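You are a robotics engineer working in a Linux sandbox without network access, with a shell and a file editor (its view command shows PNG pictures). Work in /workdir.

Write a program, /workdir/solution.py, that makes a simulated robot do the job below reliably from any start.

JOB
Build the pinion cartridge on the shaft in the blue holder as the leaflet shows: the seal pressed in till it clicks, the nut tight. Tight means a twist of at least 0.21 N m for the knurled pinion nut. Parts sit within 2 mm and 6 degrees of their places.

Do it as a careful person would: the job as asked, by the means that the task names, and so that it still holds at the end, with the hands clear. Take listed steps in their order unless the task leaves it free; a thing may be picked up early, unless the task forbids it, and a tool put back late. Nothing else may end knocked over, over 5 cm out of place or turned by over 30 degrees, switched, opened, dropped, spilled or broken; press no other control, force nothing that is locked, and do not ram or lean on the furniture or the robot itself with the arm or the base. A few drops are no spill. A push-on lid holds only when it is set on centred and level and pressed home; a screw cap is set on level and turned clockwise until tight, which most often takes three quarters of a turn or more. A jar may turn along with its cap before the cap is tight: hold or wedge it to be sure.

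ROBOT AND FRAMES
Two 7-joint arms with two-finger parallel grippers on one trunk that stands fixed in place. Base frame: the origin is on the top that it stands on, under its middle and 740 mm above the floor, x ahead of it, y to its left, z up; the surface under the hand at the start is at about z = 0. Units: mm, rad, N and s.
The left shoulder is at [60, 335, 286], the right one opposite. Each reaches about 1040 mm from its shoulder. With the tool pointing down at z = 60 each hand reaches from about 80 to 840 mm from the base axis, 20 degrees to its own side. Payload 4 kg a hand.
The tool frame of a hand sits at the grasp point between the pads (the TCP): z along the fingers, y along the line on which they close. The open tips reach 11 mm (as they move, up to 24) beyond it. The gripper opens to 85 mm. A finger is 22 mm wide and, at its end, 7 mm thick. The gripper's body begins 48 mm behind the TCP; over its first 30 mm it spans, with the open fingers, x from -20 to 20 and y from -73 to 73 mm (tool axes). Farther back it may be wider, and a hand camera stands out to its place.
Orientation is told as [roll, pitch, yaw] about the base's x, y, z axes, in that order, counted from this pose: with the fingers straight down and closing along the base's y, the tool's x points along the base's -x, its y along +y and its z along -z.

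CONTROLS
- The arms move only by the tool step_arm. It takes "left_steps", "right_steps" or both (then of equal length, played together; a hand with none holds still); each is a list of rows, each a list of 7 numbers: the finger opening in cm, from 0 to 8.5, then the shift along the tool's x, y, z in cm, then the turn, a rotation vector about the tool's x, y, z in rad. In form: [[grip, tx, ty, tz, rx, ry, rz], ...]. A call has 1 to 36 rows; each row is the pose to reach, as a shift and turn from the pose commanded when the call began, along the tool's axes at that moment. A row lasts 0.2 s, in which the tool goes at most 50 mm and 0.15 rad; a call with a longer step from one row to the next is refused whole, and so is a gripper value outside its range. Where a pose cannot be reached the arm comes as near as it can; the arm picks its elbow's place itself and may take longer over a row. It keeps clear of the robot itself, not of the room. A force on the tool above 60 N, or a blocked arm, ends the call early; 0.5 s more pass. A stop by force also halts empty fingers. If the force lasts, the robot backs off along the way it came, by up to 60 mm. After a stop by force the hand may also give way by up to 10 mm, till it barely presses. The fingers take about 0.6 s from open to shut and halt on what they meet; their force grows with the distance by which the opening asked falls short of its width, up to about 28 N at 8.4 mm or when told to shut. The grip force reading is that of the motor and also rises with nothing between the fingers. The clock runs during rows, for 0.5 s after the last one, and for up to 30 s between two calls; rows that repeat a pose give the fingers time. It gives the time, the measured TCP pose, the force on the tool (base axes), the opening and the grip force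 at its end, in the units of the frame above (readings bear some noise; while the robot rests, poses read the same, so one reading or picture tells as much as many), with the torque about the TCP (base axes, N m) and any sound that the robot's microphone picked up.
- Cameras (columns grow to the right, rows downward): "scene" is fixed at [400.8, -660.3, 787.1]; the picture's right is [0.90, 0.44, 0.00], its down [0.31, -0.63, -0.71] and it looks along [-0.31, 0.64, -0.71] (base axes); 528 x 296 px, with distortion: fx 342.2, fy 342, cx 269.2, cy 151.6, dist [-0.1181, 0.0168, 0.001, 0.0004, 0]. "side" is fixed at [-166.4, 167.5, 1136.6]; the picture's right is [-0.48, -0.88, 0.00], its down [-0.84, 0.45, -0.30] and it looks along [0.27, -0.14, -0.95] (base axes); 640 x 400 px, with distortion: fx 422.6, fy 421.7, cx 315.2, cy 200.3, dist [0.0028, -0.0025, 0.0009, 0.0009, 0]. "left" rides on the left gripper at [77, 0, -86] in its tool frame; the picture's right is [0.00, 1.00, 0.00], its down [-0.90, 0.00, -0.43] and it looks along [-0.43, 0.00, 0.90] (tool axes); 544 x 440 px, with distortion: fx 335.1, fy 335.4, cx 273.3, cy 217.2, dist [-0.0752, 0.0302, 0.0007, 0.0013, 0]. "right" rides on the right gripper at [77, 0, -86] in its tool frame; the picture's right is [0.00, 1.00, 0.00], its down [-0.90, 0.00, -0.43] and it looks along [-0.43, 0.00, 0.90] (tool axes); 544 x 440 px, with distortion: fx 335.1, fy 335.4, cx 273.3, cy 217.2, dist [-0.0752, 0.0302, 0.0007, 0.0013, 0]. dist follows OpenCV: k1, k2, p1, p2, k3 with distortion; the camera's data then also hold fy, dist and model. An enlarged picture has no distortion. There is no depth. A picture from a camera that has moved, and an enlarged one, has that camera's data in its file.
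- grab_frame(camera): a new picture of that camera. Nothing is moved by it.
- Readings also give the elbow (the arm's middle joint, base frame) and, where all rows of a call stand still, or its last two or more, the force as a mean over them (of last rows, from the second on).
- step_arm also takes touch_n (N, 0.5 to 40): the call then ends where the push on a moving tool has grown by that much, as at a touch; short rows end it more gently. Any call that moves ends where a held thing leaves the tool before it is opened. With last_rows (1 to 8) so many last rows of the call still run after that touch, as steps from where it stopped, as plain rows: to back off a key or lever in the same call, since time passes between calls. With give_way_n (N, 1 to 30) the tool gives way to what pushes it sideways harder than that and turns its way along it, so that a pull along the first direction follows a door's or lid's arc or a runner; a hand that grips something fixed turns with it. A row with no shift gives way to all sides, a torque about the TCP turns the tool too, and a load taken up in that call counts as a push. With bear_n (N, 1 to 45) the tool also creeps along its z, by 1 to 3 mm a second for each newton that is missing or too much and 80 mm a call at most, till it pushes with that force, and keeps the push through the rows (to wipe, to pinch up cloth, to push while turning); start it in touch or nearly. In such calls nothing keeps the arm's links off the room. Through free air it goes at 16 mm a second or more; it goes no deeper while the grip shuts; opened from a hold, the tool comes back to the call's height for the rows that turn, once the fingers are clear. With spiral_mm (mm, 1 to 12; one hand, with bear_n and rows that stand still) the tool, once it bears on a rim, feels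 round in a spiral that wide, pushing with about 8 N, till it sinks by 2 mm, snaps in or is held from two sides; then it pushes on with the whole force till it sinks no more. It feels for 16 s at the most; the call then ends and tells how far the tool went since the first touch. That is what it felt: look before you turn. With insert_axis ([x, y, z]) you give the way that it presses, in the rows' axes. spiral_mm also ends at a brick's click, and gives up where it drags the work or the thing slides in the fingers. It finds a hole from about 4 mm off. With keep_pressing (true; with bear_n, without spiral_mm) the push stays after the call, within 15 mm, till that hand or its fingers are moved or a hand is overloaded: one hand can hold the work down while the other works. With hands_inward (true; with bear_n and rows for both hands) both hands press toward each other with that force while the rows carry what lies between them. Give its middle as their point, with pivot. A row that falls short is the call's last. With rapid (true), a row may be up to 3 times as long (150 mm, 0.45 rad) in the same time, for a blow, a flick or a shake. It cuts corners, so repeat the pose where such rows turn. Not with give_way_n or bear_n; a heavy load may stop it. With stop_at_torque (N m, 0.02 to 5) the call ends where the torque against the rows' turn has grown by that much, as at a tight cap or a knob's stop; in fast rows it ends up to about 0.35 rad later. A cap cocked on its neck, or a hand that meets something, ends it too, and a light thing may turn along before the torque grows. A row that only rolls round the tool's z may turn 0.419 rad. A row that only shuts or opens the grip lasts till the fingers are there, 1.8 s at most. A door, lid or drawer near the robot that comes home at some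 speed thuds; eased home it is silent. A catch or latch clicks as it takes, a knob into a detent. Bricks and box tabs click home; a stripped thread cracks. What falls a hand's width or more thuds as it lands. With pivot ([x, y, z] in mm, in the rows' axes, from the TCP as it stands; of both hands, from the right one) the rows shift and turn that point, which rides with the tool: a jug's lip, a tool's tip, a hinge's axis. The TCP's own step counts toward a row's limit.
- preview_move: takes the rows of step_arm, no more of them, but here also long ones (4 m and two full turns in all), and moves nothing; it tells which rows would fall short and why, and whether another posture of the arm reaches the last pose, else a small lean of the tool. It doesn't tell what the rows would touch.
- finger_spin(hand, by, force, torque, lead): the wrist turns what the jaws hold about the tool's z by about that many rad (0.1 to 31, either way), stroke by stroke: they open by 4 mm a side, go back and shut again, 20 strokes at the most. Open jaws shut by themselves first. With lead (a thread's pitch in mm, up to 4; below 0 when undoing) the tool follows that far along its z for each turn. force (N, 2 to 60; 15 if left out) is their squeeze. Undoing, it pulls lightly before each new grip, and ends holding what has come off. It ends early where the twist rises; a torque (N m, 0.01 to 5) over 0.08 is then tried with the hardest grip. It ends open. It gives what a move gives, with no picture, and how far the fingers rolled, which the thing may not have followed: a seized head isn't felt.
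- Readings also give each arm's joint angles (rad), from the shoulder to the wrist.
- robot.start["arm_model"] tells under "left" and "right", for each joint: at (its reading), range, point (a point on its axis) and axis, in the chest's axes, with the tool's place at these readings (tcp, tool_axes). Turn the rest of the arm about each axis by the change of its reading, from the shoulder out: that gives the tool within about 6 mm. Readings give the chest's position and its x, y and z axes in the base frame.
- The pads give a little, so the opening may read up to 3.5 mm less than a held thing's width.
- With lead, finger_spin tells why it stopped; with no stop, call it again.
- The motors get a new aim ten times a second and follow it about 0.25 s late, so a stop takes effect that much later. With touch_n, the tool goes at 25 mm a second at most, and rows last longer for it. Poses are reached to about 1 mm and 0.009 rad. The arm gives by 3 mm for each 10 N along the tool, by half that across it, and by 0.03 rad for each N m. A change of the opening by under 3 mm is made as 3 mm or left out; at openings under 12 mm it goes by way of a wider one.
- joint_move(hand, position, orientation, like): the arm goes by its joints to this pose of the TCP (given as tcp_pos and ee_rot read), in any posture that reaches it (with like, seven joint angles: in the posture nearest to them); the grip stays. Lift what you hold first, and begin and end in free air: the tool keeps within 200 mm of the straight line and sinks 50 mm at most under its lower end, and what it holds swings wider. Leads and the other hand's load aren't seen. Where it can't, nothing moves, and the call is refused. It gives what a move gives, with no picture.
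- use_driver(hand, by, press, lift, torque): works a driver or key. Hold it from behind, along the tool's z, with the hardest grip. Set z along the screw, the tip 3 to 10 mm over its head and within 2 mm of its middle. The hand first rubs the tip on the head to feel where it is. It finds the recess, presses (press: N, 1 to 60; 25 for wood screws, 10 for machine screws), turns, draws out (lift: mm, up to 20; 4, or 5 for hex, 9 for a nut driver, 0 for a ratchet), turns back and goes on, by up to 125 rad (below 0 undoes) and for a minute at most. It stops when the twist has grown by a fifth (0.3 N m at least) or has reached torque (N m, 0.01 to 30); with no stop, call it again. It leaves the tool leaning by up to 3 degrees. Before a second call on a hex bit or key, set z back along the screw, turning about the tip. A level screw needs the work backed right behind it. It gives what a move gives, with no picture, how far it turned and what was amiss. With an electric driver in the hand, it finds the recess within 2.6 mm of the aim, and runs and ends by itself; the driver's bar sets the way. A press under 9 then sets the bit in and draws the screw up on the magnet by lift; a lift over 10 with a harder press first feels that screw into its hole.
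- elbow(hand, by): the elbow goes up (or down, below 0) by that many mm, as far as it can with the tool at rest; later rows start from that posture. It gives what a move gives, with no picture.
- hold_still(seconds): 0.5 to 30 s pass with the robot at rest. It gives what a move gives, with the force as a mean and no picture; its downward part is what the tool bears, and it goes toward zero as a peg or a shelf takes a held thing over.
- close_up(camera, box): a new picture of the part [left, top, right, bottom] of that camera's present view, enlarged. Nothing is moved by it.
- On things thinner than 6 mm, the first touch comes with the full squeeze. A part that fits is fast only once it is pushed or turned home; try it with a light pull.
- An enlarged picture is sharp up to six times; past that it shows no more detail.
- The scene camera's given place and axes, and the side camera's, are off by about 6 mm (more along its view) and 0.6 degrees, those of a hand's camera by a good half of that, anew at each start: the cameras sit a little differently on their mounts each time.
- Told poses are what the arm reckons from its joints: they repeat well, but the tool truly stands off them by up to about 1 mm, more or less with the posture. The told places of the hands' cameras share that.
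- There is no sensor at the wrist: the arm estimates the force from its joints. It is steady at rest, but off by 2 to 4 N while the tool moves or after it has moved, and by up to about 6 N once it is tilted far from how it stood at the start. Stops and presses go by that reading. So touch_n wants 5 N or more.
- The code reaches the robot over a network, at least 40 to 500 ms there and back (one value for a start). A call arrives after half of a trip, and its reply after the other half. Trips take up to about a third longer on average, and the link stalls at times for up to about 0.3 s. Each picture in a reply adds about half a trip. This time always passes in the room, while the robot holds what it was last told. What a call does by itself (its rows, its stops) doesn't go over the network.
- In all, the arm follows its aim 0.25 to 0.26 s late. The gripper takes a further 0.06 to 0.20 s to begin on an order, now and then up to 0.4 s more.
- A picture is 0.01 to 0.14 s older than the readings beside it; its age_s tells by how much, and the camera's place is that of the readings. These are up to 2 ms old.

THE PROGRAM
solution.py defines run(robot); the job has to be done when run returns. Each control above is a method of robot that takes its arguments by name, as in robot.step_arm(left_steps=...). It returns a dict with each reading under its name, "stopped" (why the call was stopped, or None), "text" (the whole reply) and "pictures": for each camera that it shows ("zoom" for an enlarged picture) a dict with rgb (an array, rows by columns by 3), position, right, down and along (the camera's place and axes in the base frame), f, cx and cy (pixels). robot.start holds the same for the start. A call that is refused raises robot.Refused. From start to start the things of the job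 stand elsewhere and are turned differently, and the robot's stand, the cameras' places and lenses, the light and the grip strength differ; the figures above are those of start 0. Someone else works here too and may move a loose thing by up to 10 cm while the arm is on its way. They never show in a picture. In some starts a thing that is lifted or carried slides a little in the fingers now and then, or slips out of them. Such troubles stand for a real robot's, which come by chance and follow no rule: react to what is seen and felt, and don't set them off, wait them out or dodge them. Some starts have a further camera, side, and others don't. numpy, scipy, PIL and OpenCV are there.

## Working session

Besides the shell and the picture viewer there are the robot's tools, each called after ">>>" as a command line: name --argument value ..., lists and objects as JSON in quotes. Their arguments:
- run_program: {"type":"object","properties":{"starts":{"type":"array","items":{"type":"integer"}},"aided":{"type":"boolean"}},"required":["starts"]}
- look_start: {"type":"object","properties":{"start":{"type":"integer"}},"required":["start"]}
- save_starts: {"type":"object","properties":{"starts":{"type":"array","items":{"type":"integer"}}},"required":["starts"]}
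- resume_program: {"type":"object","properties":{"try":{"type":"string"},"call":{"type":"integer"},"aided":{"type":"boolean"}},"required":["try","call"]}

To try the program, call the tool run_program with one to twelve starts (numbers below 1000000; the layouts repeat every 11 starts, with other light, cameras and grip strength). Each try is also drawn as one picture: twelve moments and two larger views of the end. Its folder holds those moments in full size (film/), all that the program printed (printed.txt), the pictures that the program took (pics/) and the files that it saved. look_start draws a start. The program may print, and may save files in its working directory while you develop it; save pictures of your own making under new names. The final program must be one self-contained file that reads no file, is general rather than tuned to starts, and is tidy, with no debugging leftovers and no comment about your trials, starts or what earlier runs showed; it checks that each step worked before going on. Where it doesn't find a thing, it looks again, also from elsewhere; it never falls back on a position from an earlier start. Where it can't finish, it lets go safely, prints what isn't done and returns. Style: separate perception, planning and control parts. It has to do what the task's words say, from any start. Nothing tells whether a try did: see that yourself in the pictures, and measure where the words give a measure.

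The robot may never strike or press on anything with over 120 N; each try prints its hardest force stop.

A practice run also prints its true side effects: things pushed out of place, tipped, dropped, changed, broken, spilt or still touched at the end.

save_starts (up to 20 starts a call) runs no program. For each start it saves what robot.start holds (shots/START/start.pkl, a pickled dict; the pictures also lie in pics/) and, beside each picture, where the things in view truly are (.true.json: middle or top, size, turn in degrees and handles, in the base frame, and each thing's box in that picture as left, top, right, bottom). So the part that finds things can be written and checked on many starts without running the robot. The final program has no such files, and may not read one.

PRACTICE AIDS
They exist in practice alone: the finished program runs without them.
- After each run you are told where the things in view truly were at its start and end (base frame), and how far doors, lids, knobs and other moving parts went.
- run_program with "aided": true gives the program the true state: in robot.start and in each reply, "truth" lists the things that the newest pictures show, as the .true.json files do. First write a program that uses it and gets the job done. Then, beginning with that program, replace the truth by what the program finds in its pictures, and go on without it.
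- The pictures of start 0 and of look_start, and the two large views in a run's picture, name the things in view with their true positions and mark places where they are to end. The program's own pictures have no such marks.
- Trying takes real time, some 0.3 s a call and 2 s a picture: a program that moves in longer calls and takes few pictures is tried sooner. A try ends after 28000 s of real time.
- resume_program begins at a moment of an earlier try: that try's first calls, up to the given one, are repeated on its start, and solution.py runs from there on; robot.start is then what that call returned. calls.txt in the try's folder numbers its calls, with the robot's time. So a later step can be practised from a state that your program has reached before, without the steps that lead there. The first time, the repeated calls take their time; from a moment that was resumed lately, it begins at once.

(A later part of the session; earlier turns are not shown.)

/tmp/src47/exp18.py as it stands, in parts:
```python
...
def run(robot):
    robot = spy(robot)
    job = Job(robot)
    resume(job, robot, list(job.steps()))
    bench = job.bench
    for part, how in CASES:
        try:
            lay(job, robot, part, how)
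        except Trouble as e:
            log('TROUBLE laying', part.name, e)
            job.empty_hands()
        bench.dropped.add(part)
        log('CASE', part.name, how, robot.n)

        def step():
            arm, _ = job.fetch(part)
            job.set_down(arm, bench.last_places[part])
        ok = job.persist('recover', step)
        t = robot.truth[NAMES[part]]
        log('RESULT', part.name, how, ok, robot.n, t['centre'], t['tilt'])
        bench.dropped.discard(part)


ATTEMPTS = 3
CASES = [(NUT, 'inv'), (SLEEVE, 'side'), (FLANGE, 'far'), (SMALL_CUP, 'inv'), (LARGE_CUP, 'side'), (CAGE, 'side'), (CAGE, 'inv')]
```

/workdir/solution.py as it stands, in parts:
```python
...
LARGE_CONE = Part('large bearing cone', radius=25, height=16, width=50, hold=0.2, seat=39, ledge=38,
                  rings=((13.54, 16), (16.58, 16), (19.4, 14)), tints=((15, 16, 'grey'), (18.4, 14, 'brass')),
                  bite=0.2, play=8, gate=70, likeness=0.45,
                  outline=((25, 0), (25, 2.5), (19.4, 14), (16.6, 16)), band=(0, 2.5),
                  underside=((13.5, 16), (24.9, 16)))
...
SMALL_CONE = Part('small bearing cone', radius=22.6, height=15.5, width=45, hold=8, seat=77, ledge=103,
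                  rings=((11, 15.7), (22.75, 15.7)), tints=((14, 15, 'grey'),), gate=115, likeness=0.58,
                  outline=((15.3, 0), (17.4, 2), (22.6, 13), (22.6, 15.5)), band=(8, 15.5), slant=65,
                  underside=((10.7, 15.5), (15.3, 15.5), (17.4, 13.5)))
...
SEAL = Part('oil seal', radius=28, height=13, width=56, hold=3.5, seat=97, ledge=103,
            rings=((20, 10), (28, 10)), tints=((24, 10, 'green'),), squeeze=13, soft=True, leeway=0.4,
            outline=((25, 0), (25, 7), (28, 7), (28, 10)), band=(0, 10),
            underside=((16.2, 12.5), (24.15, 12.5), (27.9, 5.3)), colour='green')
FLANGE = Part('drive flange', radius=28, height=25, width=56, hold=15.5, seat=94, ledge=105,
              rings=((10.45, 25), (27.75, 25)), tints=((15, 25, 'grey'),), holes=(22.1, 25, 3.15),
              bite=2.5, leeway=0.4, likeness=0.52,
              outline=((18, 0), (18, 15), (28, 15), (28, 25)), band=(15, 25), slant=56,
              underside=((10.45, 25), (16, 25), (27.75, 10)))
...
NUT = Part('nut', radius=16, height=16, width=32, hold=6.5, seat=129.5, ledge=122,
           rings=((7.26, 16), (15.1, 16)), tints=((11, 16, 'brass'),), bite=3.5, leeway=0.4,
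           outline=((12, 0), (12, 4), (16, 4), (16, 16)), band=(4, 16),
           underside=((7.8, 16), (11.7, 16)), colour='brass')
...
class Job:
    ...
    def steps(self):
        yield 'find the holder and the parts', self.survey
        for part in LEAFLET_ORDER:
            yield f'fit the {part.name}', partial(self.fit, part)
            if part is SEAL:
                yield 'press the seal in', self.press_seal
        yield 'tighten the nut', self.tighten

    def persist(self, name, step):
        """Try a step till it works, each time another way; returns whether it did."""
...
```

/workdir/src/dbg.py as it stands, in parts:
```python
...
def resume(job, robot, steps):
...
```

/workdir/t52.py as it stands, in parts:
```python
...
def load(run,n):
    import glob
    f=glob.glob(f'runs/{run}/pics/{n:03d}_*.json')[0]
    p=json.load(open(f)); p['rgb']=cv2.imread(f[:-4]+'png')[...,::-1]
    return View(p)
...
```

```bash
cd /workdir && cat src/scout.py src/bench.py src/dbg.py; ls runs/065_start179 runs/065_start185; grep -h "===== DONE" runs/065_start179/log.txt | head -3; ls runs | grep 065
```

```text
from control import *
from vision import *
from tactics import *


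class Scout:
    """Takes the hands, and with them the cameras, to where they are needed."""

    def __init__(self, robot, planner, arms, bench, tactics):
        self.robot, self.planner, self.arms, self.bench, self.tactics = robot, planner, arms, bench, tactics
        self.mounts = {}

    def go(self, arm, postures):
        """Take the arm to the first of these postures, after moving the other one out of the way of all."""
        idle = self.arms[HANDS[arm.hand == 'left']]
        way = np.linspace(self.planner.posture[arm.hand], postures[0], 5)
        for rest in self.planner.rests(idle.hand, np.vstack([way[1:], postures]))[:4]:
            with suppress(Trouble):
                idle.travel(rest)
                break
        arm.travel(postures[0])

    def take(self, stances, opening=None):
        """Go to the start of the best stance to which there is a way; returns its arm and the stance."""
        for _ in range(min(len(stances), 5)):
            stance = min(stances, key=self.planner.effort)
            arm = self.arms[stance.hand]
            try:
                arm.grip(arm.opening if opening is None else opening)
                self.go(arm, stance.postures)
                return arm, stance
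            except Dropped:
                raise
            except Trouble:
                log('take failed', sys.exc_info()[1], stance.postures[0])  # dbg
                self.planner.missed.append(stance.postures[0])
        raise Trouble('no arm can get there')

    def reach(self, stances, opening):
        """Like take, for an empty hand, whose camera is calibrated first if need be."""
        if stances and stances[0].hand not in self.mounts:
            self.calibrate(stances[0].hand)
        return self.take(stances, opening)

    def look(self, arm, point=None, radius=None):
        """A picture from the resting hand; enlarged about a point if one is given."""
        arm.call('hold_still', seconds=0.5)
        return self.picture(arm, point, radius)

    def picture(self, arm, point=None, radius=None):
        pose = camera_pose(arm.tcp, arm.axes, self.mounts.get(arm.hand, np.zeros(6)))
        if point is None:
            return View(self.robot.grab_frame(camera=arm.hand)['pictures'][arm.hand], pose)
        whole = View(self.robot.start['pictures'][arm.hand], pose)
        size = np.array(whole.rgb.shape[1::-1])
        half = size / 2 * np.clip(2 * radius * whole.scale(point) / size[1], 1 / 6, 0.99)
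        middle = np.clip(whole.project(point), half, size - half)
        box = [int(round(v)) for v in (*(middle - half), *(middle + half))]
        return View(self.robot.close_up(camera=arm.hand, box=box)['pictures']['zoom'], pose)

    def outlooks(self, hand):
        """Random postures from which the hand's camera looks down on the bench, with the camera's poses."""
        planner, kin, count = self.planner, self.planner.arms[hand], 1500
        draw = planner.random.uniform
        tcp = draw((*planner.room[0], 235), (*planner.room[1], 310), (count, 3))
        axes = rot(draw(-np.pi, np.pi, (count, 1)) * UP) @ TOOL_DOWN @ rot(draw(0.15, 0.7, (count, 1)) * [0, 1, 0])
        reach = np.linalg.norm(tcp - kin.hand * axes[:, :, 2] - kin.shoulder, axis=1)
        q = kin.seeds(tcp, axes, *np.zeros((2, count)))[(reach > 250) & (reach < 710)]
        q = q[kin.slack(q) > 0.15]
        q = q[planner.gap(hand, q, hand_balls(85), np.vstack([planner.things, planner.tower]), table=True) > 30]
        _, _, tcp, axes = kin.forward(q)
        return q, tcp + axes @ CAMERA_PLACE, axes @ CAMERA_AXES

    def chances(self, eyes, cameras, spots, hand=None):
        """The chance that a thing at each spot is made out from each camera pose; with hand, past the robot too."""
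        rays = spots - eyes[:, None]
        x, y, z = np.moveaxis(rays @ cameras, -1, 0)
        framed = (np.abs(x) < 0.72 * z) & (y > -0.56 * z) & ((y < 0.08 * z) | (y < 0.42 * z) & (np.abs(x) < 0.22 * z))
        chance = framed * np.interp(-unit(rays)[..., 2], np.cos(np.radians([48, 38, 24])), [0, 0.5, 0.92])
        if hand:
            for eye, row in zip(eyes, chance):
                row[row > 0] *= self.planner.sight_gap(hand, eye, spots[row > 0]) > 15
        return chance

    def next_outlook(self, spots, weights):
        """Move one of the cameras to where it stands to find the most for the way; returns its arm."""
        planner, options = self.planner, []
        for hand in HANDS:
            q, eyes, cameras = self.outlooks(hand)
            way = 1.5 + planner.travel(q, planner.posture[hand])
            best = np.argsort(-(self.chances(eyes, cameras, spots) @ weights) / way)[:40]
            gains = self.chances(eyes[best], cameras[best], spots, hand) @ weights / way[best]
            options += [(gain, hand, posture) for gain, posture in zip(gains, q[best])]
        for _, hand, posture in sorted(options, key=lambda option: -option[0])[:10]:
            with suppress(Trouble):
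                self.arms[hand].grip(85)
                self.go(self.arms[hand], posture[None])
                return self.arms[hand]
        raise Trouble('there is no place to look from')

    def scan(self, arm, view, parts):
        """Look closely at what may be one of these parts, and note the finds; returns those that are in doubt."""
        bench, tried, doubtful = self.bench, [], []
        for near in candidates(view, bench.ways_to_lie(parts)):
            known = any(np.hypot(*(near - foot)[:2]) < 22 for foot in tried + list(bench.places.values()))
            if known or not bench.may_hold_part(near) or self.planner.sight_gap(arm.hand, view.eye, near + 15 * UP) < 0:
                continue
            tried.append(near)
            ways = bench.ways_to_lie(LEAFLET_ORDER, near)
            part, foot, score = recognise(self.picture(arm, near + 15 * UP, 48), near, ways)
            if score > (0.85 if part in bench.places else 0.52) and part not in bench.fitted:
                fallen = part in bench.first_places and foot[2] < part.shelf / 2
                foot = view.level(foot, 6.0 if part.askew else 0.0 if fallen else part.shelf)
                # The few edges of a part on its side are easily mistaken, so two pictures have to agree on it.
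                if part.heading is None or bench.seen_before(part, foot):
                    bench.note(part, foot)
                else:
                    doubtful.append(foot)
                    log('doubtful', part.name, foot, score)  # dbg
            if all(part in bench.places for part in parts):
                break
        return doubtful

    def search(self, parts, views=12):
        """Look over the bench, from one place after another, till the holder and these parts are found."""
        bench = self.bench
        spots = np.mgrid[-150:520:30, -900:901:30, 10:11].reshape(3, -1).T.astype(float)
        spots = spots[post_gap(spots, self.planner.fixed_posts).min(1) > 15]
        unseen, doubtful = np.ones(len(spots)), []
        for _ in range(views):
            missing = [part for part in parts if part not in bench.places]
            if bench.tip is not None and not missing:
                return
            weights = unseen * bench.likelihood(spots, missing)
            for foot in doubtful:
                weights += 10 * (np.linalg.norm(spots - foot, axis=1) < 35)
            wanted = weights > 0.02 * weights.max()
            arm = self.next_outlook(spots[wanted], weights[wanted])
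            view = self.look(arm)
            holder = find_holder(view) if bench.tip is None else None
            log('survey', arm.hand, view.eye, holder)  # dbg
            if holder:
                bench.note_holder(*holder)
            doubtful = self.scan(arm, view, missing)
            unseen *= 1 - self.chances(view.eye[None], view.axes[None], spots, arm.hand)[0]

    def calibrate(self, hand):
        """Learn how the hand's camera sits, from several views of the shaft's tip, if that is within its reach."""
        stances = self.tactics.round_tip(hand)
        if not stances:
            return
        arm, stance = self.take(stances, 85)
        tip, shots = self.bench.tip, []
        for k, (tcp, axes) in enumerate(zip(stance.points, stance.turns)):
            arm.move(tcp, axes)
            if k == 2:
                continue
            view = self.look(arm, tip, 18 if shots else 30)
            seen = locate(view, TIP_RINGS[:1], tip, 8 if shots else 16, (-5, 0, 5), rise=10)
            log('calib', seen.foot, seen.match)  # dbg
            if seen.match > 0.7:
                tip = seen.foot
                shots.append((arm.tcp, arm.axes, (seen.foot - view.eye) @ view.axes))
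        mount, tip, agreeing = fit_mount(shots) if shots else (None, None, 0)
        log('calibrated', hand, len(shots), mount, tip, agreeing)  # dbg
        if agreeing < 5:
            raise Trouble("the shaft's tip did not show clearly")
        self.mounts[hand] = mount
        self.bench.tip = np.append(tip[:2], SHAFT_TOP)
        self.bench.update()
from scipy.spatial import Delaunay
from plan import *
from parts import *

class Bench:
    """What is known of the work: where the shaft stands, what is on it, and where the loose parts lie."""

    def __init__(self, planner):
        self.planner = planner
        self.tip = None
        self.phase = 0.0            # of the shaft's splines
        self.mouth = np.zeros(3)    # from the shaft's tip to the middle of the cage, which has some play
        self.holder_yaw = 0.0
        self.outward = 0.0          # the way along x to the bench's front edge
        self.edge = 0.0             # x of that edge: a guess till it has been felt
        self.places = {}
        self.first_places = {}
        self.last_places = {}
        self.dropped = set()        # parts that may have fallen over
        self.glimpses = []          # doubtful finds, as pairs of a part and its foot
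        self.fitted = []

    @property
    def axis(self):
        return self.tip * [1, 1, 0]

    def note_holder(self, middle, yaw):
        self.tip, self.holder_yaw = np.append(middle, SHAFT_TOP), yaw
        self.planner.allow(middle + [[-330, -420], [330, 420]])
        self.update()

    def note(self, part, foot):
        self.places.pop(part, None)
        self.places[part] = self.last_places[part] = foot
        self.first_places.setdefault(part, foot)
        self.planner.admit(foot, part.radius)
        self.update()

    def seen_before(self, part, foot):
        """Keep a doubtful find; returns whether an earlier picture showed the part there too."""
        self.glimpses.append((part, foot))
        return any(part == other and np.linalg.norm(foot - place) < 8 for other, place in self.glimpses[:-1])

    def ways_to_lie(self, parts, near=None):
        """The ways in which these parts may lie; on the ribs of the board, none stays on its side."""
        ribbed = near is not None and (post_gap(near, self.rib_posts()) < 0.1).any()
        ways = [way for part in parts for way in (part.after_a_fall() if part in self.dropped else [part])]
        return [way for way in ways if way.heading is None or not ribbed]

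    def as_it_lies(self, part):
        return next(known for known in self.places if known == part)

    def forget(self, part):
        self.places.pop(part, None)
        self.update()

    def forget_around(self, point):
        """Doubt the places of the parts near this point."""
        for part, foot in list(self.places.items()):
            if np.hypot(*(foot - point)[:2]) < 130:
                self.forget(part)

    def note_tip(self, seen):
        if seen.match > 0.55:
            self.tip = np.append(seen.foot[:2], SHAFT_TOP)

    def note_mouth(self, seen):
        if seen.match > 0.55:
            self.mouth = (seen.foot - self.tip) * [1, 1, 0]

    def centre_for(self, part):
        """The point on which a part is centred: the small cup goes into the cage, the others go onto the shaft."""
        return self.tip + self.mouth * (part is SMALL_CUP)

    def left_near_shaft(self, part, within=45):
        last = self.last_places.get(part)
        return part not in self.places and last is not None and np.hypot(*(last - self.tip)[:2]) < within

    def is_threaded(self, part):
        """Whether the part left the fingers with the shaft already through its bore."""
        return self.left_near_shaft(part, 5) and self.last_places[part][2] < SHAFT_TOP - 2

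    def close_survey(self):
        """With the parts found, the arms may go low between them."""
        feet = np.array([self.tip, *self.places.values()])[:, :2]
        self.planner.allow(np.vstack([feet - 100, feet + 100]))
        self.planner.strip = np.array([feet[:, 0].min() - 70, feet[:, 0].max() + 70])
        self.planner.floor = 0.0
        self.outward = np.sign(self.rib_posts()[:, 0].mean() - self.tip[0])     # the shim board lies in front
        self.edge = feet[(self.outward * feet[:, 0]).argmax(), 0] + 80 * self.outward

    def may_hold_part(self, point):
        return self.tip is None or 40 < np.hypot(*(point - self.tip)[:2]) < 560

    def likelihood(self, spots, parts):
        """How likely each spot is to hold what is missing: in front of the robot, round the holder, where it was."""
        if self.tip is None:
            return np.exp(-(((spots[:, :2] - (160, 0)) / (110, 450)) ** 2).sum(1))
        around = 1 / (1 + (np.abs((spots - self.tip)[:, :2] / (200, 350)) ** 6).sum(1)) ** 2
        return sum(0.05 * around + 1 / (1 + (np.hypot(*(spots - self.last_places[part])[:, :2].T) / 120) ** 8)
                   if part in self.last_places else around for part in parts)

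    def rib_posts(self):
        return np.array([(*foot[:2], 30, 0, part.shelf)
                         for part, foot in self.first_places.items() if part.shelf]).reshape(-1, 5)

    def free_ribs(self):
        return [foot for part, foot in self.first_places.items() if part.shelf and part in self.fitted]

    def board_yaw(self):
        """The turn of the tool at which the fingers close across the ribs, that is, along the board."""
        ribs = self.rib_posts()[:, :2]
        x, y = np.linalg.svd(ribs - ribs.mean(0))[2][0]
        return np.arctan2(x, -y)

    def posts(self, without=None):
        """The loose parts, as upright posts."""
        return np.array([(*foot[:2], part.radius, 0, foot[2] + part.height)
                         for part, foot in self.places.items() if part != without]).reshape(-1, 5)

    def shaft_posts(self):
        return np.array([(*self.tip[:2], radius, 0, top) for radius, top in SHAFT_STEPS])

    def all_posts(self, without=None):
        return np.vstack([self.posts(without), self.rib_posts(), self.planner.tower, self.planner.fixed_posts])

    def free_spots(self, part, near, room=22):
        """Bare spots among the laid-out parts with this much room round the part, the nearest first."""
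        corners = np.array([foot[:2] for foot in self.first_places.values()])
        spots = np.mgrid[-200:201:25, -350:351:25, 0:1].reshape(3, -1).T + self.axis
        spots = spots[(Delaunay(corners).find_simplex(spots[:, :2]) >= 0)
                      & (post_gap(spots, self.all_posts(without=part)).min(1) > part.radius + room)]
        return spots[np.argsort(np.linalg.norm(spots - near, axis=1))]

    def way_is_free(self, part, foot, spot):
        """Whether the part can slide straight from foot to spot without coming close to anything."""
        room = post_gap(np.linspace(foot, spot, 16) + UP, self.all_posts(without=part)).min(1)
        return room.min() > min(room[0] - 1, part.radius + 4)

    def from_edge(self, foot):
        return (self.edge - foot[..., 0]) * self.outward

    def by_edge(self, y, inside):
        return np.array([self.edge - inside * self.outward, y, 0.0])

    def slide_net(self, part):
        """Spots to slide a flat part over, and the cost of each stroke; the first is its own, the second the edge."""
        foot, posts = self.places[part], self.all_posts(without=part)
        feet = np.array([foot, *self.first_places.values()])
        depths = self.from_edge(feet)
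        spots = np.array([self.by_edge(y, x) for x in np.arange(min(depths[0], 60), depths.max() + 45, 13.4)
                          for y in np.arange(feet[:, 1].min() - 70, feet[:, 1].max() + 70, 13.4)])
        spots = np.vstack([foot, foot, spots[post_gap(spots + UP, posts).min(1) > part.radius + 2]])
        room = post_gap(spots + UP, posts) - part.radius
        # The part must not touch anything, and the hand wants more room beside what is tall.
        toll = 1 + np.exp((6 - room) / 3).sum(1) + np.exp((np.minimum(posts[:, 4], 60) - room) / 15).sum(1)
        lengths, inside = np.linalg.norm(spots[:, None] - spots, axis=-1), self.from_edge(spots)
        costs = np.where(lengths < 41, 20 + lengths * (toll[:, None] + toll), np.inf)
        costs[:, 1] = np.where(inside < 100, 200 + 3 * inside, np.inf)
        return spots, costs

    def update(self):
        """Tell the planner what stands on the bench."""
        self.planner.things = np.vstack([self.posts(), self.rib_posts()])
        if self.tip is None:
            return
        holder = np.array([(0, 0, 50, 0, 9), (0, 0, 38, 0, 42)] + [
            (sx * x, sy * y, r, 0, top) for sx in (-1, 1) for sy in (-1, 1)
            for x, y, r, top in ((41, 41, 11, 12), (36, 22, 15, 9), (22, 36, 15, 9))], float)
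        holder[:, :2] = holder[:, :2] @ rot(self.holder_yaw * UP)[:2, :2].T + self.tip[:2]
        stack = [(*self.tip[:2], part.width / 2, 0, part.seat + part.height) for part in self.fitted]
        stack += [(*self.tip[:2], CAGE.radius, 0, 53)] * (CAGE in self.fitted)
        self.planner.tower = np.vstack([holder, self.shaft_posts()] + stack)
import pickle
import time
import re
import os
import sys
import traceback
from control import *
LOG = open('log.txt', 'a', buffering=1)
RESUME = None
NAMES = dict(zip(LEAFLET_ORDER, ['brass depth shim', 'large bearing cone', 'large bearing cup', 'black spacer sleeve', 'red bearing cage', 'small bearing cup', 'small bearing cone', 'black oil slinger', 'green oil seal', 'splined drive flange', 'pinion washer', 'knurled pinion nut']))


def log(*a):
    print(*[np.round(x, 3 if x.size == 6 else 2).tolist() if isinstance(x, np.ndarray) else (round(float(x), 3) if isinstance(x, (float, np.floating)) else x) for x in a], file=LOG)


def caller_tag():
    f, names, part = sys._getframe(2), [], None
    while f:
        if f.f_code.co_name not in ('picture', 'look'):
            names.append(f.f_code.co_name)
        if part is None and f.f_code.co_name != 'scan' and isinstance(f.f_locals.get('part'), Part):
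            part = f.f_locals['part']
        f = f.f_back
    return names[0] + (' ' + part.name if part else '')


class Spy:
    """Logs every call."""
    def __init__(self, robot):
        self.r, self.start, self.Refused, self.truth, self.n, self.last = robot, robot.start, robot.Refused, {}, 0, robot.start
        self.note(robot.start)

    def note(self, r):
        for t in r.get('truth') or []:
            self.truth[t['name']] = t

    def __getattr__(self, name):
        def f(**k):
            self.n += 1
            try:
                r = getattr(self.r, name)(**k)
            except self.Refused as e:
                log(self.n, name, 'REFUSED', e)
                raise
            self.note(r)
            if 'left_tcp_pos' in r:
                self.last = r
                h = k.get('hand') or ('left' if 'left_steps' in k else 'right')
                o = {a: b for a, b in k.items() if not a.endswith('_steps') and a not in ('hand', 'position', 'orientation', 'like')}
                snd = [l for l in r['text'].split('\n') if not re.match(r'(left|right|time_s|chest|truth)', l)]
                log('  ', self.n, name, h, o or '', 't', r['time_s'], r[h + '_tcp_pos'], r[h + '_ee_rot'], 'F', r[h + '_ft_force'], 'w', r[h + '_gripper_width'], r[h + '_grip_force'], ' | '.join(snd)[:400])
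            else:
                tag = caller_tag()
                for cam, p in r.get('pictures', {}).items():
                    p = dict(p, tag=tag, camera=k['camera'], truth=r.get('truth'), reading={a: b for a, b in self.last.items() if a.startswith(('left', 'right', 'time'))})
                    p['rgb'] = None
                    pickle.dump(p, open(f'v{self.n:03d}.pkl', 'wb'))
                    t = [t for t in r.get('truth') or [] for q, n in NAMES.items() if n == t['name'] and tag.endswith(' ' + q.name)]
                    log('  ', self.n, name, k, tag)
                    if t:
                        log('    truth', self.n, [t[0][a] for a in ('centre', 'yaw', 'tilt', 'foot_top_z')])
            return r
        return f


def spy(robot):
    if RESUME:
        ck = pickle.load(open(RESUME, 'rb'))
        robot.start = {**ck['start'], **{k: v for k, v in robot.start.items() if k != 'pictures'}}
    return Spy(robot)


def checkpoint(job, robot, steps):
    b = job.bench
    named = lambda d: {p.name: f for p, f in d.items()}
    k = 16 - len(steps)
    pickle.dump(dict(n=robot.n, left=len(steps) - 1, start=robot.start, tip=b.tip, mouth=b.mouth, phase=b.phase, hy=b.holder_yaw, places=named(b.places), first=named(b.first_places), last=named(b.last_places), fitted=[p.name for p in b.fitted], mounts=job.scout.mounts, room=job.planner.room, strip=job.planner.strip), open(f'ck_{k}.pk', 'wb'))
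    log('===== DONE', steps[0][0], 'ck', k, 'call', robot.n, 't', robot.last['time_s'], 'cpu', round(time.process_time()))


def resume(job, robot, steps):
    if not RESUME:
        return steps
    ck, b, pl = pickle.load(open(RESUME, 'rb')), job.bench, job.planner
    robot.n = ck['n']
    by = {p.name: p for p in LEAFLET_ORDER}
    b.tip, b.phase, b.holder_yaw = ck['tip'], ck['phase'], ck['hy']
    b.places, b.first_places, b.last_places = ({by[n]: f for n, f in ck[k].items()} for k in ('places', 'first', 'last'))
    b.mouth = ck.get('mouth', b.mouth)
    b.fitted = [by[n] for n in ck['fitted']]
    b.close_survey()
    job.scout.mounts, pl.room, pl.strip, pl.floor = ck['mounts'], ck['room'], ck['strip'], 0
    b.update()
    return steps[-ck['left']:]


def nut_truth(job):
    r = job.scout.robot
    if not r.truth:
        return ''
    r.grab_frame(camera=min(job.arms.values(), key=lambda a: np.linalg.norm(a.tcp - job.bench.tip)).hand)
    return [r.truth[n][k] for n, k in ((NAMES[NUT], 'yaw'), (NAMES[NUT], 'foot_top_z'), ('pinion shaft', 'yaw'))]
runs/065_start179:
calls.txt
ck_1.pk
ck_10.pk
ck_11.pk
ck_12.pk
ck_13.pk
ck_14.pk
ck_15.pk
ck_2.pk
ck_3.pk
ck_4.pk
ck_5.pk
ck_6.pk
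ck_7.pk
ck_8.pk
ck_9.pk
film
film.png
log.txt
pics
printed.txt
solution.py
v003.pkl
v004.pkl
v005.pkl
v006.pkl
v007.pkl
v008.pkl
v009.pkl
v010.pkl
v011.pkl
v012.pkl
v013.pkl
v016.pkl
v017.pkl
v018.pkl
v022.pkl
v025.pkl
v029.pkl
v032.pkl
v035.pkl
v038.pkl
v042.pkl
v046.pkl
v054.pkl
v059.pkl
v063.pkl
v069.pkl
v073.pkl
v081.pkl
v084.pkl
v087.pkl
v090.pkl
v095.pkl
v099.pkl
v105.pkl
v109.pkl
v117.pkl
v120.pkl
v123.pkl
v126.pkl
v129.pkl
v133.pkl
v138.pkl
v142.pkl
v150.pkl
v153.pkl
v157.pkl
v162.pkl
v166.pkl
v174.pkl
v177.pkl
v180.pkl
v184.pkl
v190.pkl
v193.pkl
v197.pkl
v200.pkl
v203.pkl
v206.pkl
v212.pkl
v216.pkl
v224.pkl
v227.pkl
v230.pkl
v232.pkl
v236.pkl
v241.pkl
v245.pkl
v253.pkl
v258.pkl
v262.pkl
v269.pkl
v273.pkl
v283.pkl
v286.pkl
v291.pkl
v295.pkl
v303.pkl
v307.pkl
v315.pkl
v318.pkl
v321.pkl
v325.pkl
v337.pkl
v341.pkl
v349.pkl
v352.pkl
v355.pkl
v359.pkl
v366.pkl
v370.pkl
v378.pkl
v381.pkl
v384.pkl
v388.pkl
v393.pkl
v397.pkl
v405.pkl
v408.pkl
v413.pkl
v420.pkl
v423.pkl
v426.pkl
v429.pkl
v432.pkl
v435.pkl
v441.pkl

runs/065_start185:
calls.txt
ck_1.pk
ck_10.pk
ck_11.pk
ck_12.pk
ck_13.pk
ck_14.pk
ck_15.pk
ck_2.pk
ck_3.pk
ck_4.pk
ck_5.pk
ck_6.pk
ck_7.pk
ck_8.pk
ck_9.pk
film
film.png
log.txt
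pics
printed.txt
solution.py
v003.pkl
v004.pkl
v005.pkl
v006.pkl
v007.pkl
v008.pkl
v009.pkl
v010.pkl
v013.pkl
v014.pkl
v015.pkl
v016.pkl
v017.pkl
v018.pkl
v022.pkl
v025.pkl
v029.pkl
v032.pkl
v035.pkl
v038.pkl
v042.pkl
v046.pkl
v054.pkl
v059.pkl
v063.pkl
v069.pkl
v073.pkl
v081.pkl
v084.pkl
v089.pkl
v093.pkl
v099.pkl
v103.pkl
v111.pkl
v114.pkl
v117.pkl
v121.pkl
v126.pkl
v130.pkl
v138.pkl
v141.pkl
v144.pkl
v148.pkl
v153.pkl
v157.pkl
v165.pkl
v168.pkl
v172.pkl
v177.pkl
v181.pkl
v189.pkl
v192.pkl
v195.pkl
v197.pkl
v201.pkl
v207.pkl
v211.pkl
v219.pkl
v222.pkl
v227.pkl
v231.pkl
v236.pkl
v240.pkl
v248.pkl
v253.pkl
v257.pkl
v263.pkl
v267.pkl
v275.pkl
v278.pkl
v281.pkl
v285.pkl
v298.pkl
v301.pkl
v305.pkl
v308.pkl
v311.pkl
v314.pkl
v318.pkl
v322.pkl
v330.pkl
v333.pkl
v337.pkl
v342.pkl
v346.pkl
v354.pkl
v357.pkl
v360.pkl
v364.pkl
v369.pkl
v373.pkl
v381.pkl
v384.pkl
v387.pkl
v392.pkl
v399.pkl
v402.pkl
v405.pkl
v408.pkl
v411.pkl
v414.pkl
v420.pkl
===== DONE find the holder and the parts ck 1 call 18 t 33.6 cpu 27
===== DONE fit the brass shim ck 2 call 64 t 118.3 cpu 33
===== DONE fit the large bearing cone ck 3 call 100 t 186.5 cpu 38
065_start178
065_start179
065_start180
065_start181
065_start182
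065_start183
065_start184
065_start185
065_start186
065_start187
065_start188
065_start3007
```

```bash
cd /workdir && cat build.py && cat src/tactics.py && python3 - <<'E'
import pickle
for s in range(178,189):
    ck=pickle.load(open(f'runs/065_start{s}/ck_1.pk','rb'))
    print(s,ck['start']['right_tcp_pos'],ck['start']['left_tcp_pos'],ck['tip'].round(0),ck['n'])
E
grep -c TROUBLE runs/065_start*/log.txt
```

```text
"""python3 build.py [dbg [checkpoint [experiment]]]"""
import sys,re
HEAD = '''"""Builds the pinion cartridge on the shaft in the blue holder.

The hand cameras find the holder and the twelve parts, and are calibrated on the shaft's tip. In the leaflet's order,
each part is taken with leaning fingers, so that the camera looks down its bore, centred on the shaft by sight, felt
down to its seat and inspected. The seal is pressed till it clicks, and the nut is turned till the wrist feels the
torque. A part that has been moved or has fallen is looked for, set upright if need be, and fetched again.

Units are mm, rad and N, in the robot's base frame, unless a name or a comment says otherwise.
"""
from contextlib import suppress
from copy import copy
from dataclasses import dataclass, replace
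from functools import partial

import cv2
import numpy as np
from scipy.ndimage import gaussian_filter1d
from scipy.optimize import least_squares
from scipy.sparse.csgraph import dijkstra
from scipy.spatial import Delaunay
from scipy.spatial.transform import Rotation
'''
TITLES = dict(kin='Models: the robot', parts='Models: the parts', vision='Perception: reading pictures',
              plan='Planning: postures and paths', bench='Planning: the state of the bench', tactics='Planning: a stance for each step',
              control='Control: one arm', scout='Control: placing the hands and their cameras', job='Control: the job')
def build(dbg=False,resume=None,extra=()):
    names='kin parts vision plan bench tactics control'.split()+['dbg']*dbg+['scout','job']+list(extra)
    head=HEAD;body=[]
    for n in names:
        rest=[]
        for l in open(f'src/{n}.py').read().split('\n'):
            if re.match(r'from (kin|plan|control|parts|vision|scout|job|dbg|bench|tactics) import',l): continue
            if l.endswith('# dbg') and not dbg: continue
            if re.match(r'(import|from) \S+',l):
                if n not in TITLES and l+'\n' not in head: head+=l+'\n'
            else: rest.append(l)
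        text='\n'.join(rest).strip('\n')
        gap='\n\n\n' if re.match('def|class|@',text) else '\n\n'
        body.append((('# ---- %s '%TITLES[n]).ljust(120,'-')+gap if n in TITLES else '')+text)
    t=head+'\n\n'+'\n\n\n'.join(body)+'\n'
    return t.replace('RESUME = None','RESUME = %r'%resume) if resume else t
if __name__=='__main__':
    a=sys.argv[1:]
    open('solution.py','w').write(build(bool(a),a[1] if len(a)>1 and a[1] else None,a[2:]))
from bench import *

ALL_YAWS = np.radians(np.arange(-180, 180, 15))
FINE_YAWS = np.radians(np.arange(-180, 180, 10))
RIB_YAWS = FINE_YAWS[np.abs(np.cos(FINE_YAWS)) > 0.75]
LOOK_LEANS = np.radians([30, 26, 34, 38])
CRAMPED_LEANS = np.radians([30, 36, 42, 48])
SHIFT_LEANS = np.radians([-30, -25, -20, -10, 0, 10, 20, 25, 30, 40])
SPIN_LEANS = np.radians([0, -3, 3, -5, 5, -7, 7, -10, 10])
LOW_LEANS = np.radians([-45, 64])       # beyond these, the hand's body meets the bench
SIXTH = np.pi / 3
NUT_FIRST_TURN = 1.1
NUDGE_TURN = 0.6
HOOK_DEPTH = 4.0
SLIDE_OPENING = 27.0


def hold_offset(axes, leans, part):
    """From the part's foot to the TCP, so that the lower corners of the pads grip it a little past its middle."""
    slope = np.maximum(np.abs(np.tan(leans)), 1e-6)
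    past = np.minimum(part.bite / slope, PAD_HALF_WIDTH * np.cos(leans))
    side = np.where(leans >= 0, 1., -1.)[..., None]
    corner = (part.hold - past * slope)[..., None] * UP - side * past[..., None] * unit(axes[..., 0] * [1, 1, 0])
    return corner + side * PAD_HALF_WIDTH * axes[..., 0] - tip_reach(part.gripped) * axes[..., 2]


class Tactics:
    """Chooses the hand and the stance for each step of the job."""

    def __init__(self, planner, bench):
        self.planner, self.bench = planner, bench

    def upright(self, hand, part, foot, rises, yaws, leans, posts, twists=0):
        """Stances that hold the part level at these heights above foot, turned by twists about its axis."""
        rises, twists = np.broadcast_arrays(rises, twists)

        def waypoints(axes, leans):
            turns = rot(twists[:, None] * UP) @ axes
            return foot + hold_offset(turns, leans + 0 * rises, part) + rises[:, None] * UP, turns
        return self.planner.stances(hand, yaws, leans, waypoints, hand_balls(part.opening), posts,
                                    lambda leans: 6 * (not part.turn) * np.abs(leans - np.radians(part.leans[0])))

    def cornered(self, hand, corners, yaws, leans, opening, posts, twists=0):
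        """Stances with the lower corners of the leaning finger tips about these points, turned there by twists."""
        def waypoints(axes, leans):
            turns = rot(np.broadcast_to(twists, len(corners))[:, None] * UP) @ axes
            return (corners - 2.5 * unit(turns[..., 0] * [1, 1, 0]) + PAD_HALF_WIDTH * turns[..., 0]
                    - tip_reach(opening) * turns[..., 2]), turns
        return self.planner.stances(hand, yaws, leans, waypoints, hand_balls(opening), posts,
                                    lambda leans: 12 * np.abs(leans - LOOK_LEANS[0]))

    def on_bench(self, hand, part, foot, leans):
        """Stances to take or to leave a loose part: above it, half way down, and round it."""
        posts = np.vstack([self.bench.posts(without=part), self.planner.tower])
        rises = (part.height - part.hold + 45, 15, 0)
        if foot[2] > 11:
            # On a rib, a part is best taken with the fingers closing squarely across that.
            square = self.bench.board_yaw()
            stances = [replace(stance, cost=stance.cost + 14 * max(abs(wrap(stance.yaw - square, np.pi)) - 0.35, 0))
                       for stance in self.upright(hand, part, foot, rises, square + RIB_YAWS, leans, posts)]
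            return sorted(stances, key=lambda stance: stance.cost)
        posts = np.vstack([posts, self.bench.rib_posts()])
        if part.heading is None:
            return self.upright(hand, part, foot, rises, FINE_YAWS, leans, posts)
        # From its side, a part comes up with the end on top over which the wrist leans.
        stances = self.upright(hand, part, foot, rises, part.heading + np.array([0, np.pi]), leans, posts)
        return [stance for stance in stances if (stance.lean > 0) == (np.cos(stance.yaw - part.heading) > 0)]

    def on_shaft(self, hand, part, yaws, leans):
        """Stances to bring a part down over the shaft; for the nut, to give it its first turn too."""
        posts = np.vstack([self.bench.posts(without=part), self.bench.shaft_posts()])
        twists = (0, 0, -NUT_FIRST_TURN / 2, -NUT_FIRST_TURN) if part is NUT else 0
        rises = (165, 130, 130, 130) if part is NUT else (165, 130, part.lowest)
        return self.upright(hand, part, self.bench.axis, rises, yaws, leans, posts, twists)

    def followed(self, firsts, seconds):
        """Those first stances that a second one can follow at the same lean, with the cost of that added."""
        found = []
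        for lean in {second.lean for second in seconds}:
            matching = [second for second in seconds if second.lean == lean][:30]
            for first in [first for first in firsts if first.lean == lean][:40]:
                onward = min(second.cost + 0.4 * self.planner.travel(first.postures[0], second.postures[0])
                             for second in matching)
                found.append(replace(first, cost=first.cost + onward))
        return found

    def best_hand(self, options, ready):
        """From one list of stances for each hand, the one with the best stance; ready are the hands already in use."""
        return min(options, key=lambda stances: min(
            (self.planner.effort(stance) + (stance.hand not in ready) for stance in stances), default=np.inf))

    def carry(self, part, foot, ready):
        """One hand's stances to take a part from foot: to the shaft, or, if it has fallen over, to be tipped up."""
        leans = np.radians(part.leans)
        options = [self.on_bench(hand, part, foot, leans) for hand in HANDS]
        return self.best_hand(options if part.turn else [
            takes and self.followed(takes, self.on_shaft(hand, part, ALL_YAWS, leans))
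            for hand, takes in zip(HANDS, options)], ready)

    def shift(self, part, spot, leans, ready):
        """One hand's stances to take a part from where it lies to another spot."""
        options = [self.on_bench(hand, part, self.bench.places[part], leans) for hand in HANDS]
        return self.best_hand([takes and self.followed(takes, self.on_bench(hand, part, spot, leans))
                               for hand, takes in zip(HANDS, options)], ready)

    def relay(self, part, ready):
        """Stances to take a part that is awkward to reach, and a spot for it that is not."""
        bench = self.bench
        for spot in bench.free_ribs() if part.shelf else bench.free_spots(part, bench.places[part])[:48:4]:
            stances = self.shift(part, spot, SHIFT_LEANS, ready)
            if stances and self.carry(part, spot, ready):
                return stances, spot
        return [], None

    def drag(self, part, ready):
        """Stances that hook the shut finger tips into the bore of a hemmed-in part, and a spot to draw it to."""
        foot, posts = self.bench.places[part], self.bench.all_posts(without=part)
        for spot in self.bench.free_spots(part, foot)[:40:2]:
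            if not (self.bench.way_is_free(part, foot, spot) and self.carry(part, spot, ready)):
                continue
            corners = np.array([foot + 45 * UP, foot, spot, spot + 45 * UP]) + (part.height - HOOK_DEPTH) * UP
            yaws = np.arctan2(*(spot - foot)[1::-1]) + np.radians(np.arange(-60, 61, 15))
            options = [self.cornered(hand, corners, yaws, CRAMPED_LEANS, 0, posts) for hand in HANDS]
            stances = self.best_hand(options, ready)
            if stances:
                return stances, spot
        return [], None

    def stroke(self, part, foot, stop, hands=HANDS, yaws=None):
        """Stances that press both finger tips on a flat ring, side by side, and slide it from foot to stop."""
        corners = np.array([foot + 40 * UP, foot, stop, stop + 40 * UP]) + part.height * UP
        posts = self.bench.all_posts(without=part)
        yaws = yaws or np.arctan2(*(stop - foot)[1::-1]) + np.radians([0, -15, 15, 180, 165, 195])
        return [stance for hand in hands
                for stance in self.cornered(hand, corners, yaws, CRAMPED_LEANS, SLIDE_OPENING, posts)]

    def at_edge(self, hand, part, foot, shift=0):
        """Stances to take an overhanging part: above it, round it, and then shifted inward by so many mm."""
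        yaws, outward = [np.pi * (self.bench.outward > 0)], self.bench.outward
        places = foot + np.array([(0, 0, 55), (0, 0, 0), (-outward * shift, 0, 0)])
        self.planner.admit(foot, 70)
        self.planner.allow(foot[:2] + [[-100], [100]])

        def waypoints(axes, leans):
            return places + hold_offset(axes, leans, part), axes
        return self.planner.stances(hand, yaws, np.radians(part.leans), waypoints, hand_balls(part.opening),
                                    self.bench.all_posts(without=part))

    def feel_for_edge(self, part, foot):
        """Stances to feel for the edge straight out from foot, for a hand that can bring the part home from there."""
        bench, part, brink = self.bench, part.overhanging(), self.bench.by_edge(foot[1], 0)
        hands = HANDS if bench.way_is_free(part, foot, brink) else ()
        return [stance for hand in hands for stance in self.at_edge(hand, part, bench.by_edge(foot[1], -50), 100)[:1]
                if self.stroke(part, foot, brink, [hand], [stance.yaw])
                and self.on_bench(hand, part, bench.first_places[part], [stance.lean])]

    def way_out(self, part):
        """Stops by which a flat part can be slid to a spot from which it can go straight on to the bench's edge."""
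        spots, costs = self.bench.slide_net(part)

        def passes(a, b):
            if b == 1:
                return self.feel_for_edge(part, spots[a])
            stances = self.stroke(part, spots[a], spots[b])
            if not stances and not self.stroke(part, spots[b], spots[b], HANDS, list(ALL_YAWS[::2])):
                costs[:, b] = np.inf
            return stances and self.bench.way_is_free(part, spots[a], spots[b])
        return spots[(checked_chain(costs, passes) or [])[1:-1]]

    def settle(self, hand, part, lean):
        """Stances to lower a fallen part, taken at this lean, tipped up till it touches the bench; and the spot."""
        lean = np.clip(lean + np.radians(-part.turn if lean > 0 else part.turn), *LOW_LEANS)
        tipped, foot = replace(part, hold=2.5, bite=1.5, height=30, heading=None), self.bench.last_places[part]
        for spot in [*self.bench.free_spots(part, foot, 45)[::2], *self.bench.free_spots(part, foot)[::2], foot]:
            stances = self.on_bench(hand, tipped, spot, [lean])
            if stances:
                return stances, spot
        return [], None

    def above(self, part, ready):
        """Stances with the camera above a loose part."""
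        corners = self.bench.places[part] + np.outer([part.height + 55], UP)
        return self.best_hand([self.cornered(hand, corners, ALL_YAWS, CRAMPED_LEANS, 60, self.bench.all_posts())
                               for hand in HANDS], ready)

    def over_shaft(self, hands, heights, opening, twists=0):
        """Stances with the finger tips on either side of the shaft at these heights and the camera above it."""
        corners = self.bench.axis + np.outer(heights, UP)
        posts = np.vstack([self.bench.posts(), self.bench.shaft_posts()[:1]])
        return [stance for hand in hands
                for stance in self.cornered(hand, corners, ALL_YAWS, LOOK_LEANS, opening, posts, twists)]

    def round_nut(self, ready):
        """Stances as upright as may be, in which the wrist is free to roll both ways with the nut in the jaws."""
        for sweep in (1.3, 0.8, 0.4):
            rolls = rot(np.array([0, 0, 0.5, 1, 0, -0.5, -1])[:, None] * sweep * UP)
            rises = np.array([175] + [131] * 6)[:, None] * UP

            def waypoints(axes, leans):
                return self.bench.axis + rises - (tip_reach(NUT.width) - 6) * axes[..., 2], axes @ rolls
            stances = [stance for hand in HANDS for stance in self.planner.stances(
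                hand, ALL_YAWS, SPIN_LEANS, waypoints, hand_balls(NUT.width + 16), self.bench.posts(),
                lambda leans: 25 * np.abs(leans) + (hand not in ready))]
            if stances:
                return stances
        return []

    def round_tip(self, hand):
        """Stances that show the shaft's tip to the hand's camera from several sides and distances."""
        sights = np.array([(10, 0, 62)] * 4 + [(10, 35, 62), (10, -35, 62), (-10, 0, 125)], float)
        posts = np.vstack([self.planner.things, self.planner.tower])
        for least_lean, roll in ((15, 0.55), (15, 0.3), (0, 0.55), (0, 0.3)):
            rolls = rot(np.array([0, roll, 0, -roll, 0, 0, 0])[:, None] * UP)

            def waypoints(axes, leans):
                turns = axes @ rolls
                return self.bench.tip - (turns @ sights[..., None])[..., 0], turns
            stances = self.planner.stances(hand, ALL_YAWS, np.radians(np.arange(least_lean, 41, 5)), waypoints,
                                           hand_balls(85), posts, lambda leans: 5 * np.abs(leans - LOOK_LEANS[0]))
            if stances:
                return stances
        return []
178 [487.5, -573.0, 272.1] [460.0, -8.3, 382.4] [124. -21. 132.] 23
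179 [492.9, -397.9, 333.1] [458.4, 37.7, 373.6] [169.  29. 132.] 18
180 [447.3, -514.6, 319.3] [457.3, -53.9, 381.4] [ 180. -335.  132.] 27
181 [398.5, -229.7, 356.2] [434.6, 150.0, 320.3] [120.  28. 132.] 34
182 [487.5, -478.6, 317.8] [457.6, 47.1, 381.9] [122.  29. 132.] 19
183 [431.7, -460.9, 353.8] [459.2, -16.8, 381.9] [173. -21. 132.] 26
184 [491.7, -396.4, 295.3] [448.6, 101.2, 311.6] [118.  30. 132.] 19
185 [385.7, -452.9, 369.1] [459.1, -9.7, 381.5] [119. -20. 132.] 18
186 [391.8, -376.9, 302.1] [538.6, -69.5, 302.1] [167. -16. 132.] 48
187 [376.5, 10.9, 349.7] [480.3, 578.8, 274.2] [181. -27. 132.] 19
188 [405.3, -481.8, 287.8] [541.7, -44.3, 288.2] [ 180. -432.  132.] 25
runs/065_start178/log.txt:0
runs/065_start179/log.txt:0
runs/065_start180/log.txt:0
runs/065_start181/log.txt:4
runs/065_start182/log.txt:0
runs/065_start183/log.txt:1
runs/065_start184/log.txt:0
runs/065_start185/log.txt:0
runs/065_start186/log.txt:1
runs/065_start187/log.txt:1
runs/065_start188/log.txt:0
runs/065_start3007/log.txt:1
```

```bash
cd /workdir && python3 - <<'E'
t=open('src/exp18.py').read()
t=t.replace("""    resume(job, robot, list(job.steps()))
    bench = job.bench
    for part, how in CASES:""","""    job.persist('survey', job.survey)
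    bench = job.bench
    for part, how in CASES[min(CASES, key=lambda y: abs(y - robot.start['right_tcp_pos'][1]))]:""")
t=t[:t.index('ATTEMPTS = 3')]+"""ATTEMPTS = 4
CASES = {-573: [(FLANGE, 'inv'), (NUT, 'side')], -397.9: [(FLANGE, 'far'), (SEAL, 'side')],
         -514.6: [(LARGE_CONE, 'far'), (SMALL_CONE, 'far')], -478.6: [(FLANGE, 'side'), (LARGE_CONE, 'inv')],
         -396.4: [(SMALL_CONE, 'side'), (FLANGE, 'inv')], -452.9: [(SEAL, 'inv'), (FLANGE, 'far')]}
"""
open('src/exp25.py','w').write(t)
E
python3 build.py dbg "" exp25 && python3 -c "import ast;ast.parse(open('solution.py').read())" && tail -50 solution.py
```

```text
    return np.arctan2(-x[0], x[1])



def true_of(job, robot, part):
    arm = job.scout.next_outlook(np.array([job.bench.last_places[part] + 10 * UP]), np.ones(1))
    job.scout.look(arm)
    return robot.truth[NAMES[part]]


def lay(job, robot, part, how):
    bench = job.bench
    first = replace(part, hold=max(np.mean(part.band) - 6, 2.5), leans=(-45,), turn=90 if how != 'far' else 112, bite=2.5)
    if part is LARGE_CONE:
        first = replace(part, leans=(-30,), turn=112)
    yaw = tip(job, robot, first, bench.places[part])
    if how == 'inv':
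        t = true_of(job, robot, part)
        way = np.array([np.cos(yaw), np.sin(yaw), 0])
        foot = np.array(t['centre']) * [1, 1, 0] + (np.mean(part.band) - part.height / 2) * way
        tip(job, robot, replace(part.on_its_side(), heading=yaw + np.pi, turn=85), foot)


def run(robot):
    robot = spy(robot)
    job = Job(robot)
    job.persist('survey', job.survey)
    bench = job.bench
    for part, how in CASES[min(CASES, key=lambda y: abs(y - robot.start['right_tcp_pos'][1]))]:
        try:
            lay(job, robot, part, how)
        except Trouble as e:
            log('TROUBLE laying', part.name, e)
            job.empty_hands()
        bench.dropped.add(part)
        log('CASE', part.name, how, robot.n)

        def step():
            arm, _ = job.fetch(part)
            job.set_down(arm, bench.last_places[part])
        ok = job.persist('recover', step)
        t = robot.truth[NAMES[part]]
        log('RESULT', part.name, how, ok, robot.n, t['centre'], t['tilt'])
        bench.dropped.discard(part)


ATTEMPTS = 4
CASES = {-573: [(FLANGE, 'inv'), (NUT, 'side')], -397.9: [(FLANGE, 'far'), (SEAL, 'side')],
         -514.6: [(LARGE_CONE, 'far'), (SMALL_CONE, 'far')], -478.6: [(FLANGE, 'side'), (LARGE_CONE, 'inv')],
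         -396.4: [(SMALL_CONE, 'side'), (FLANGE, 'inv')], -452.9: [(SEAL, 'inv'), (FLANGE, 'far')]}
```

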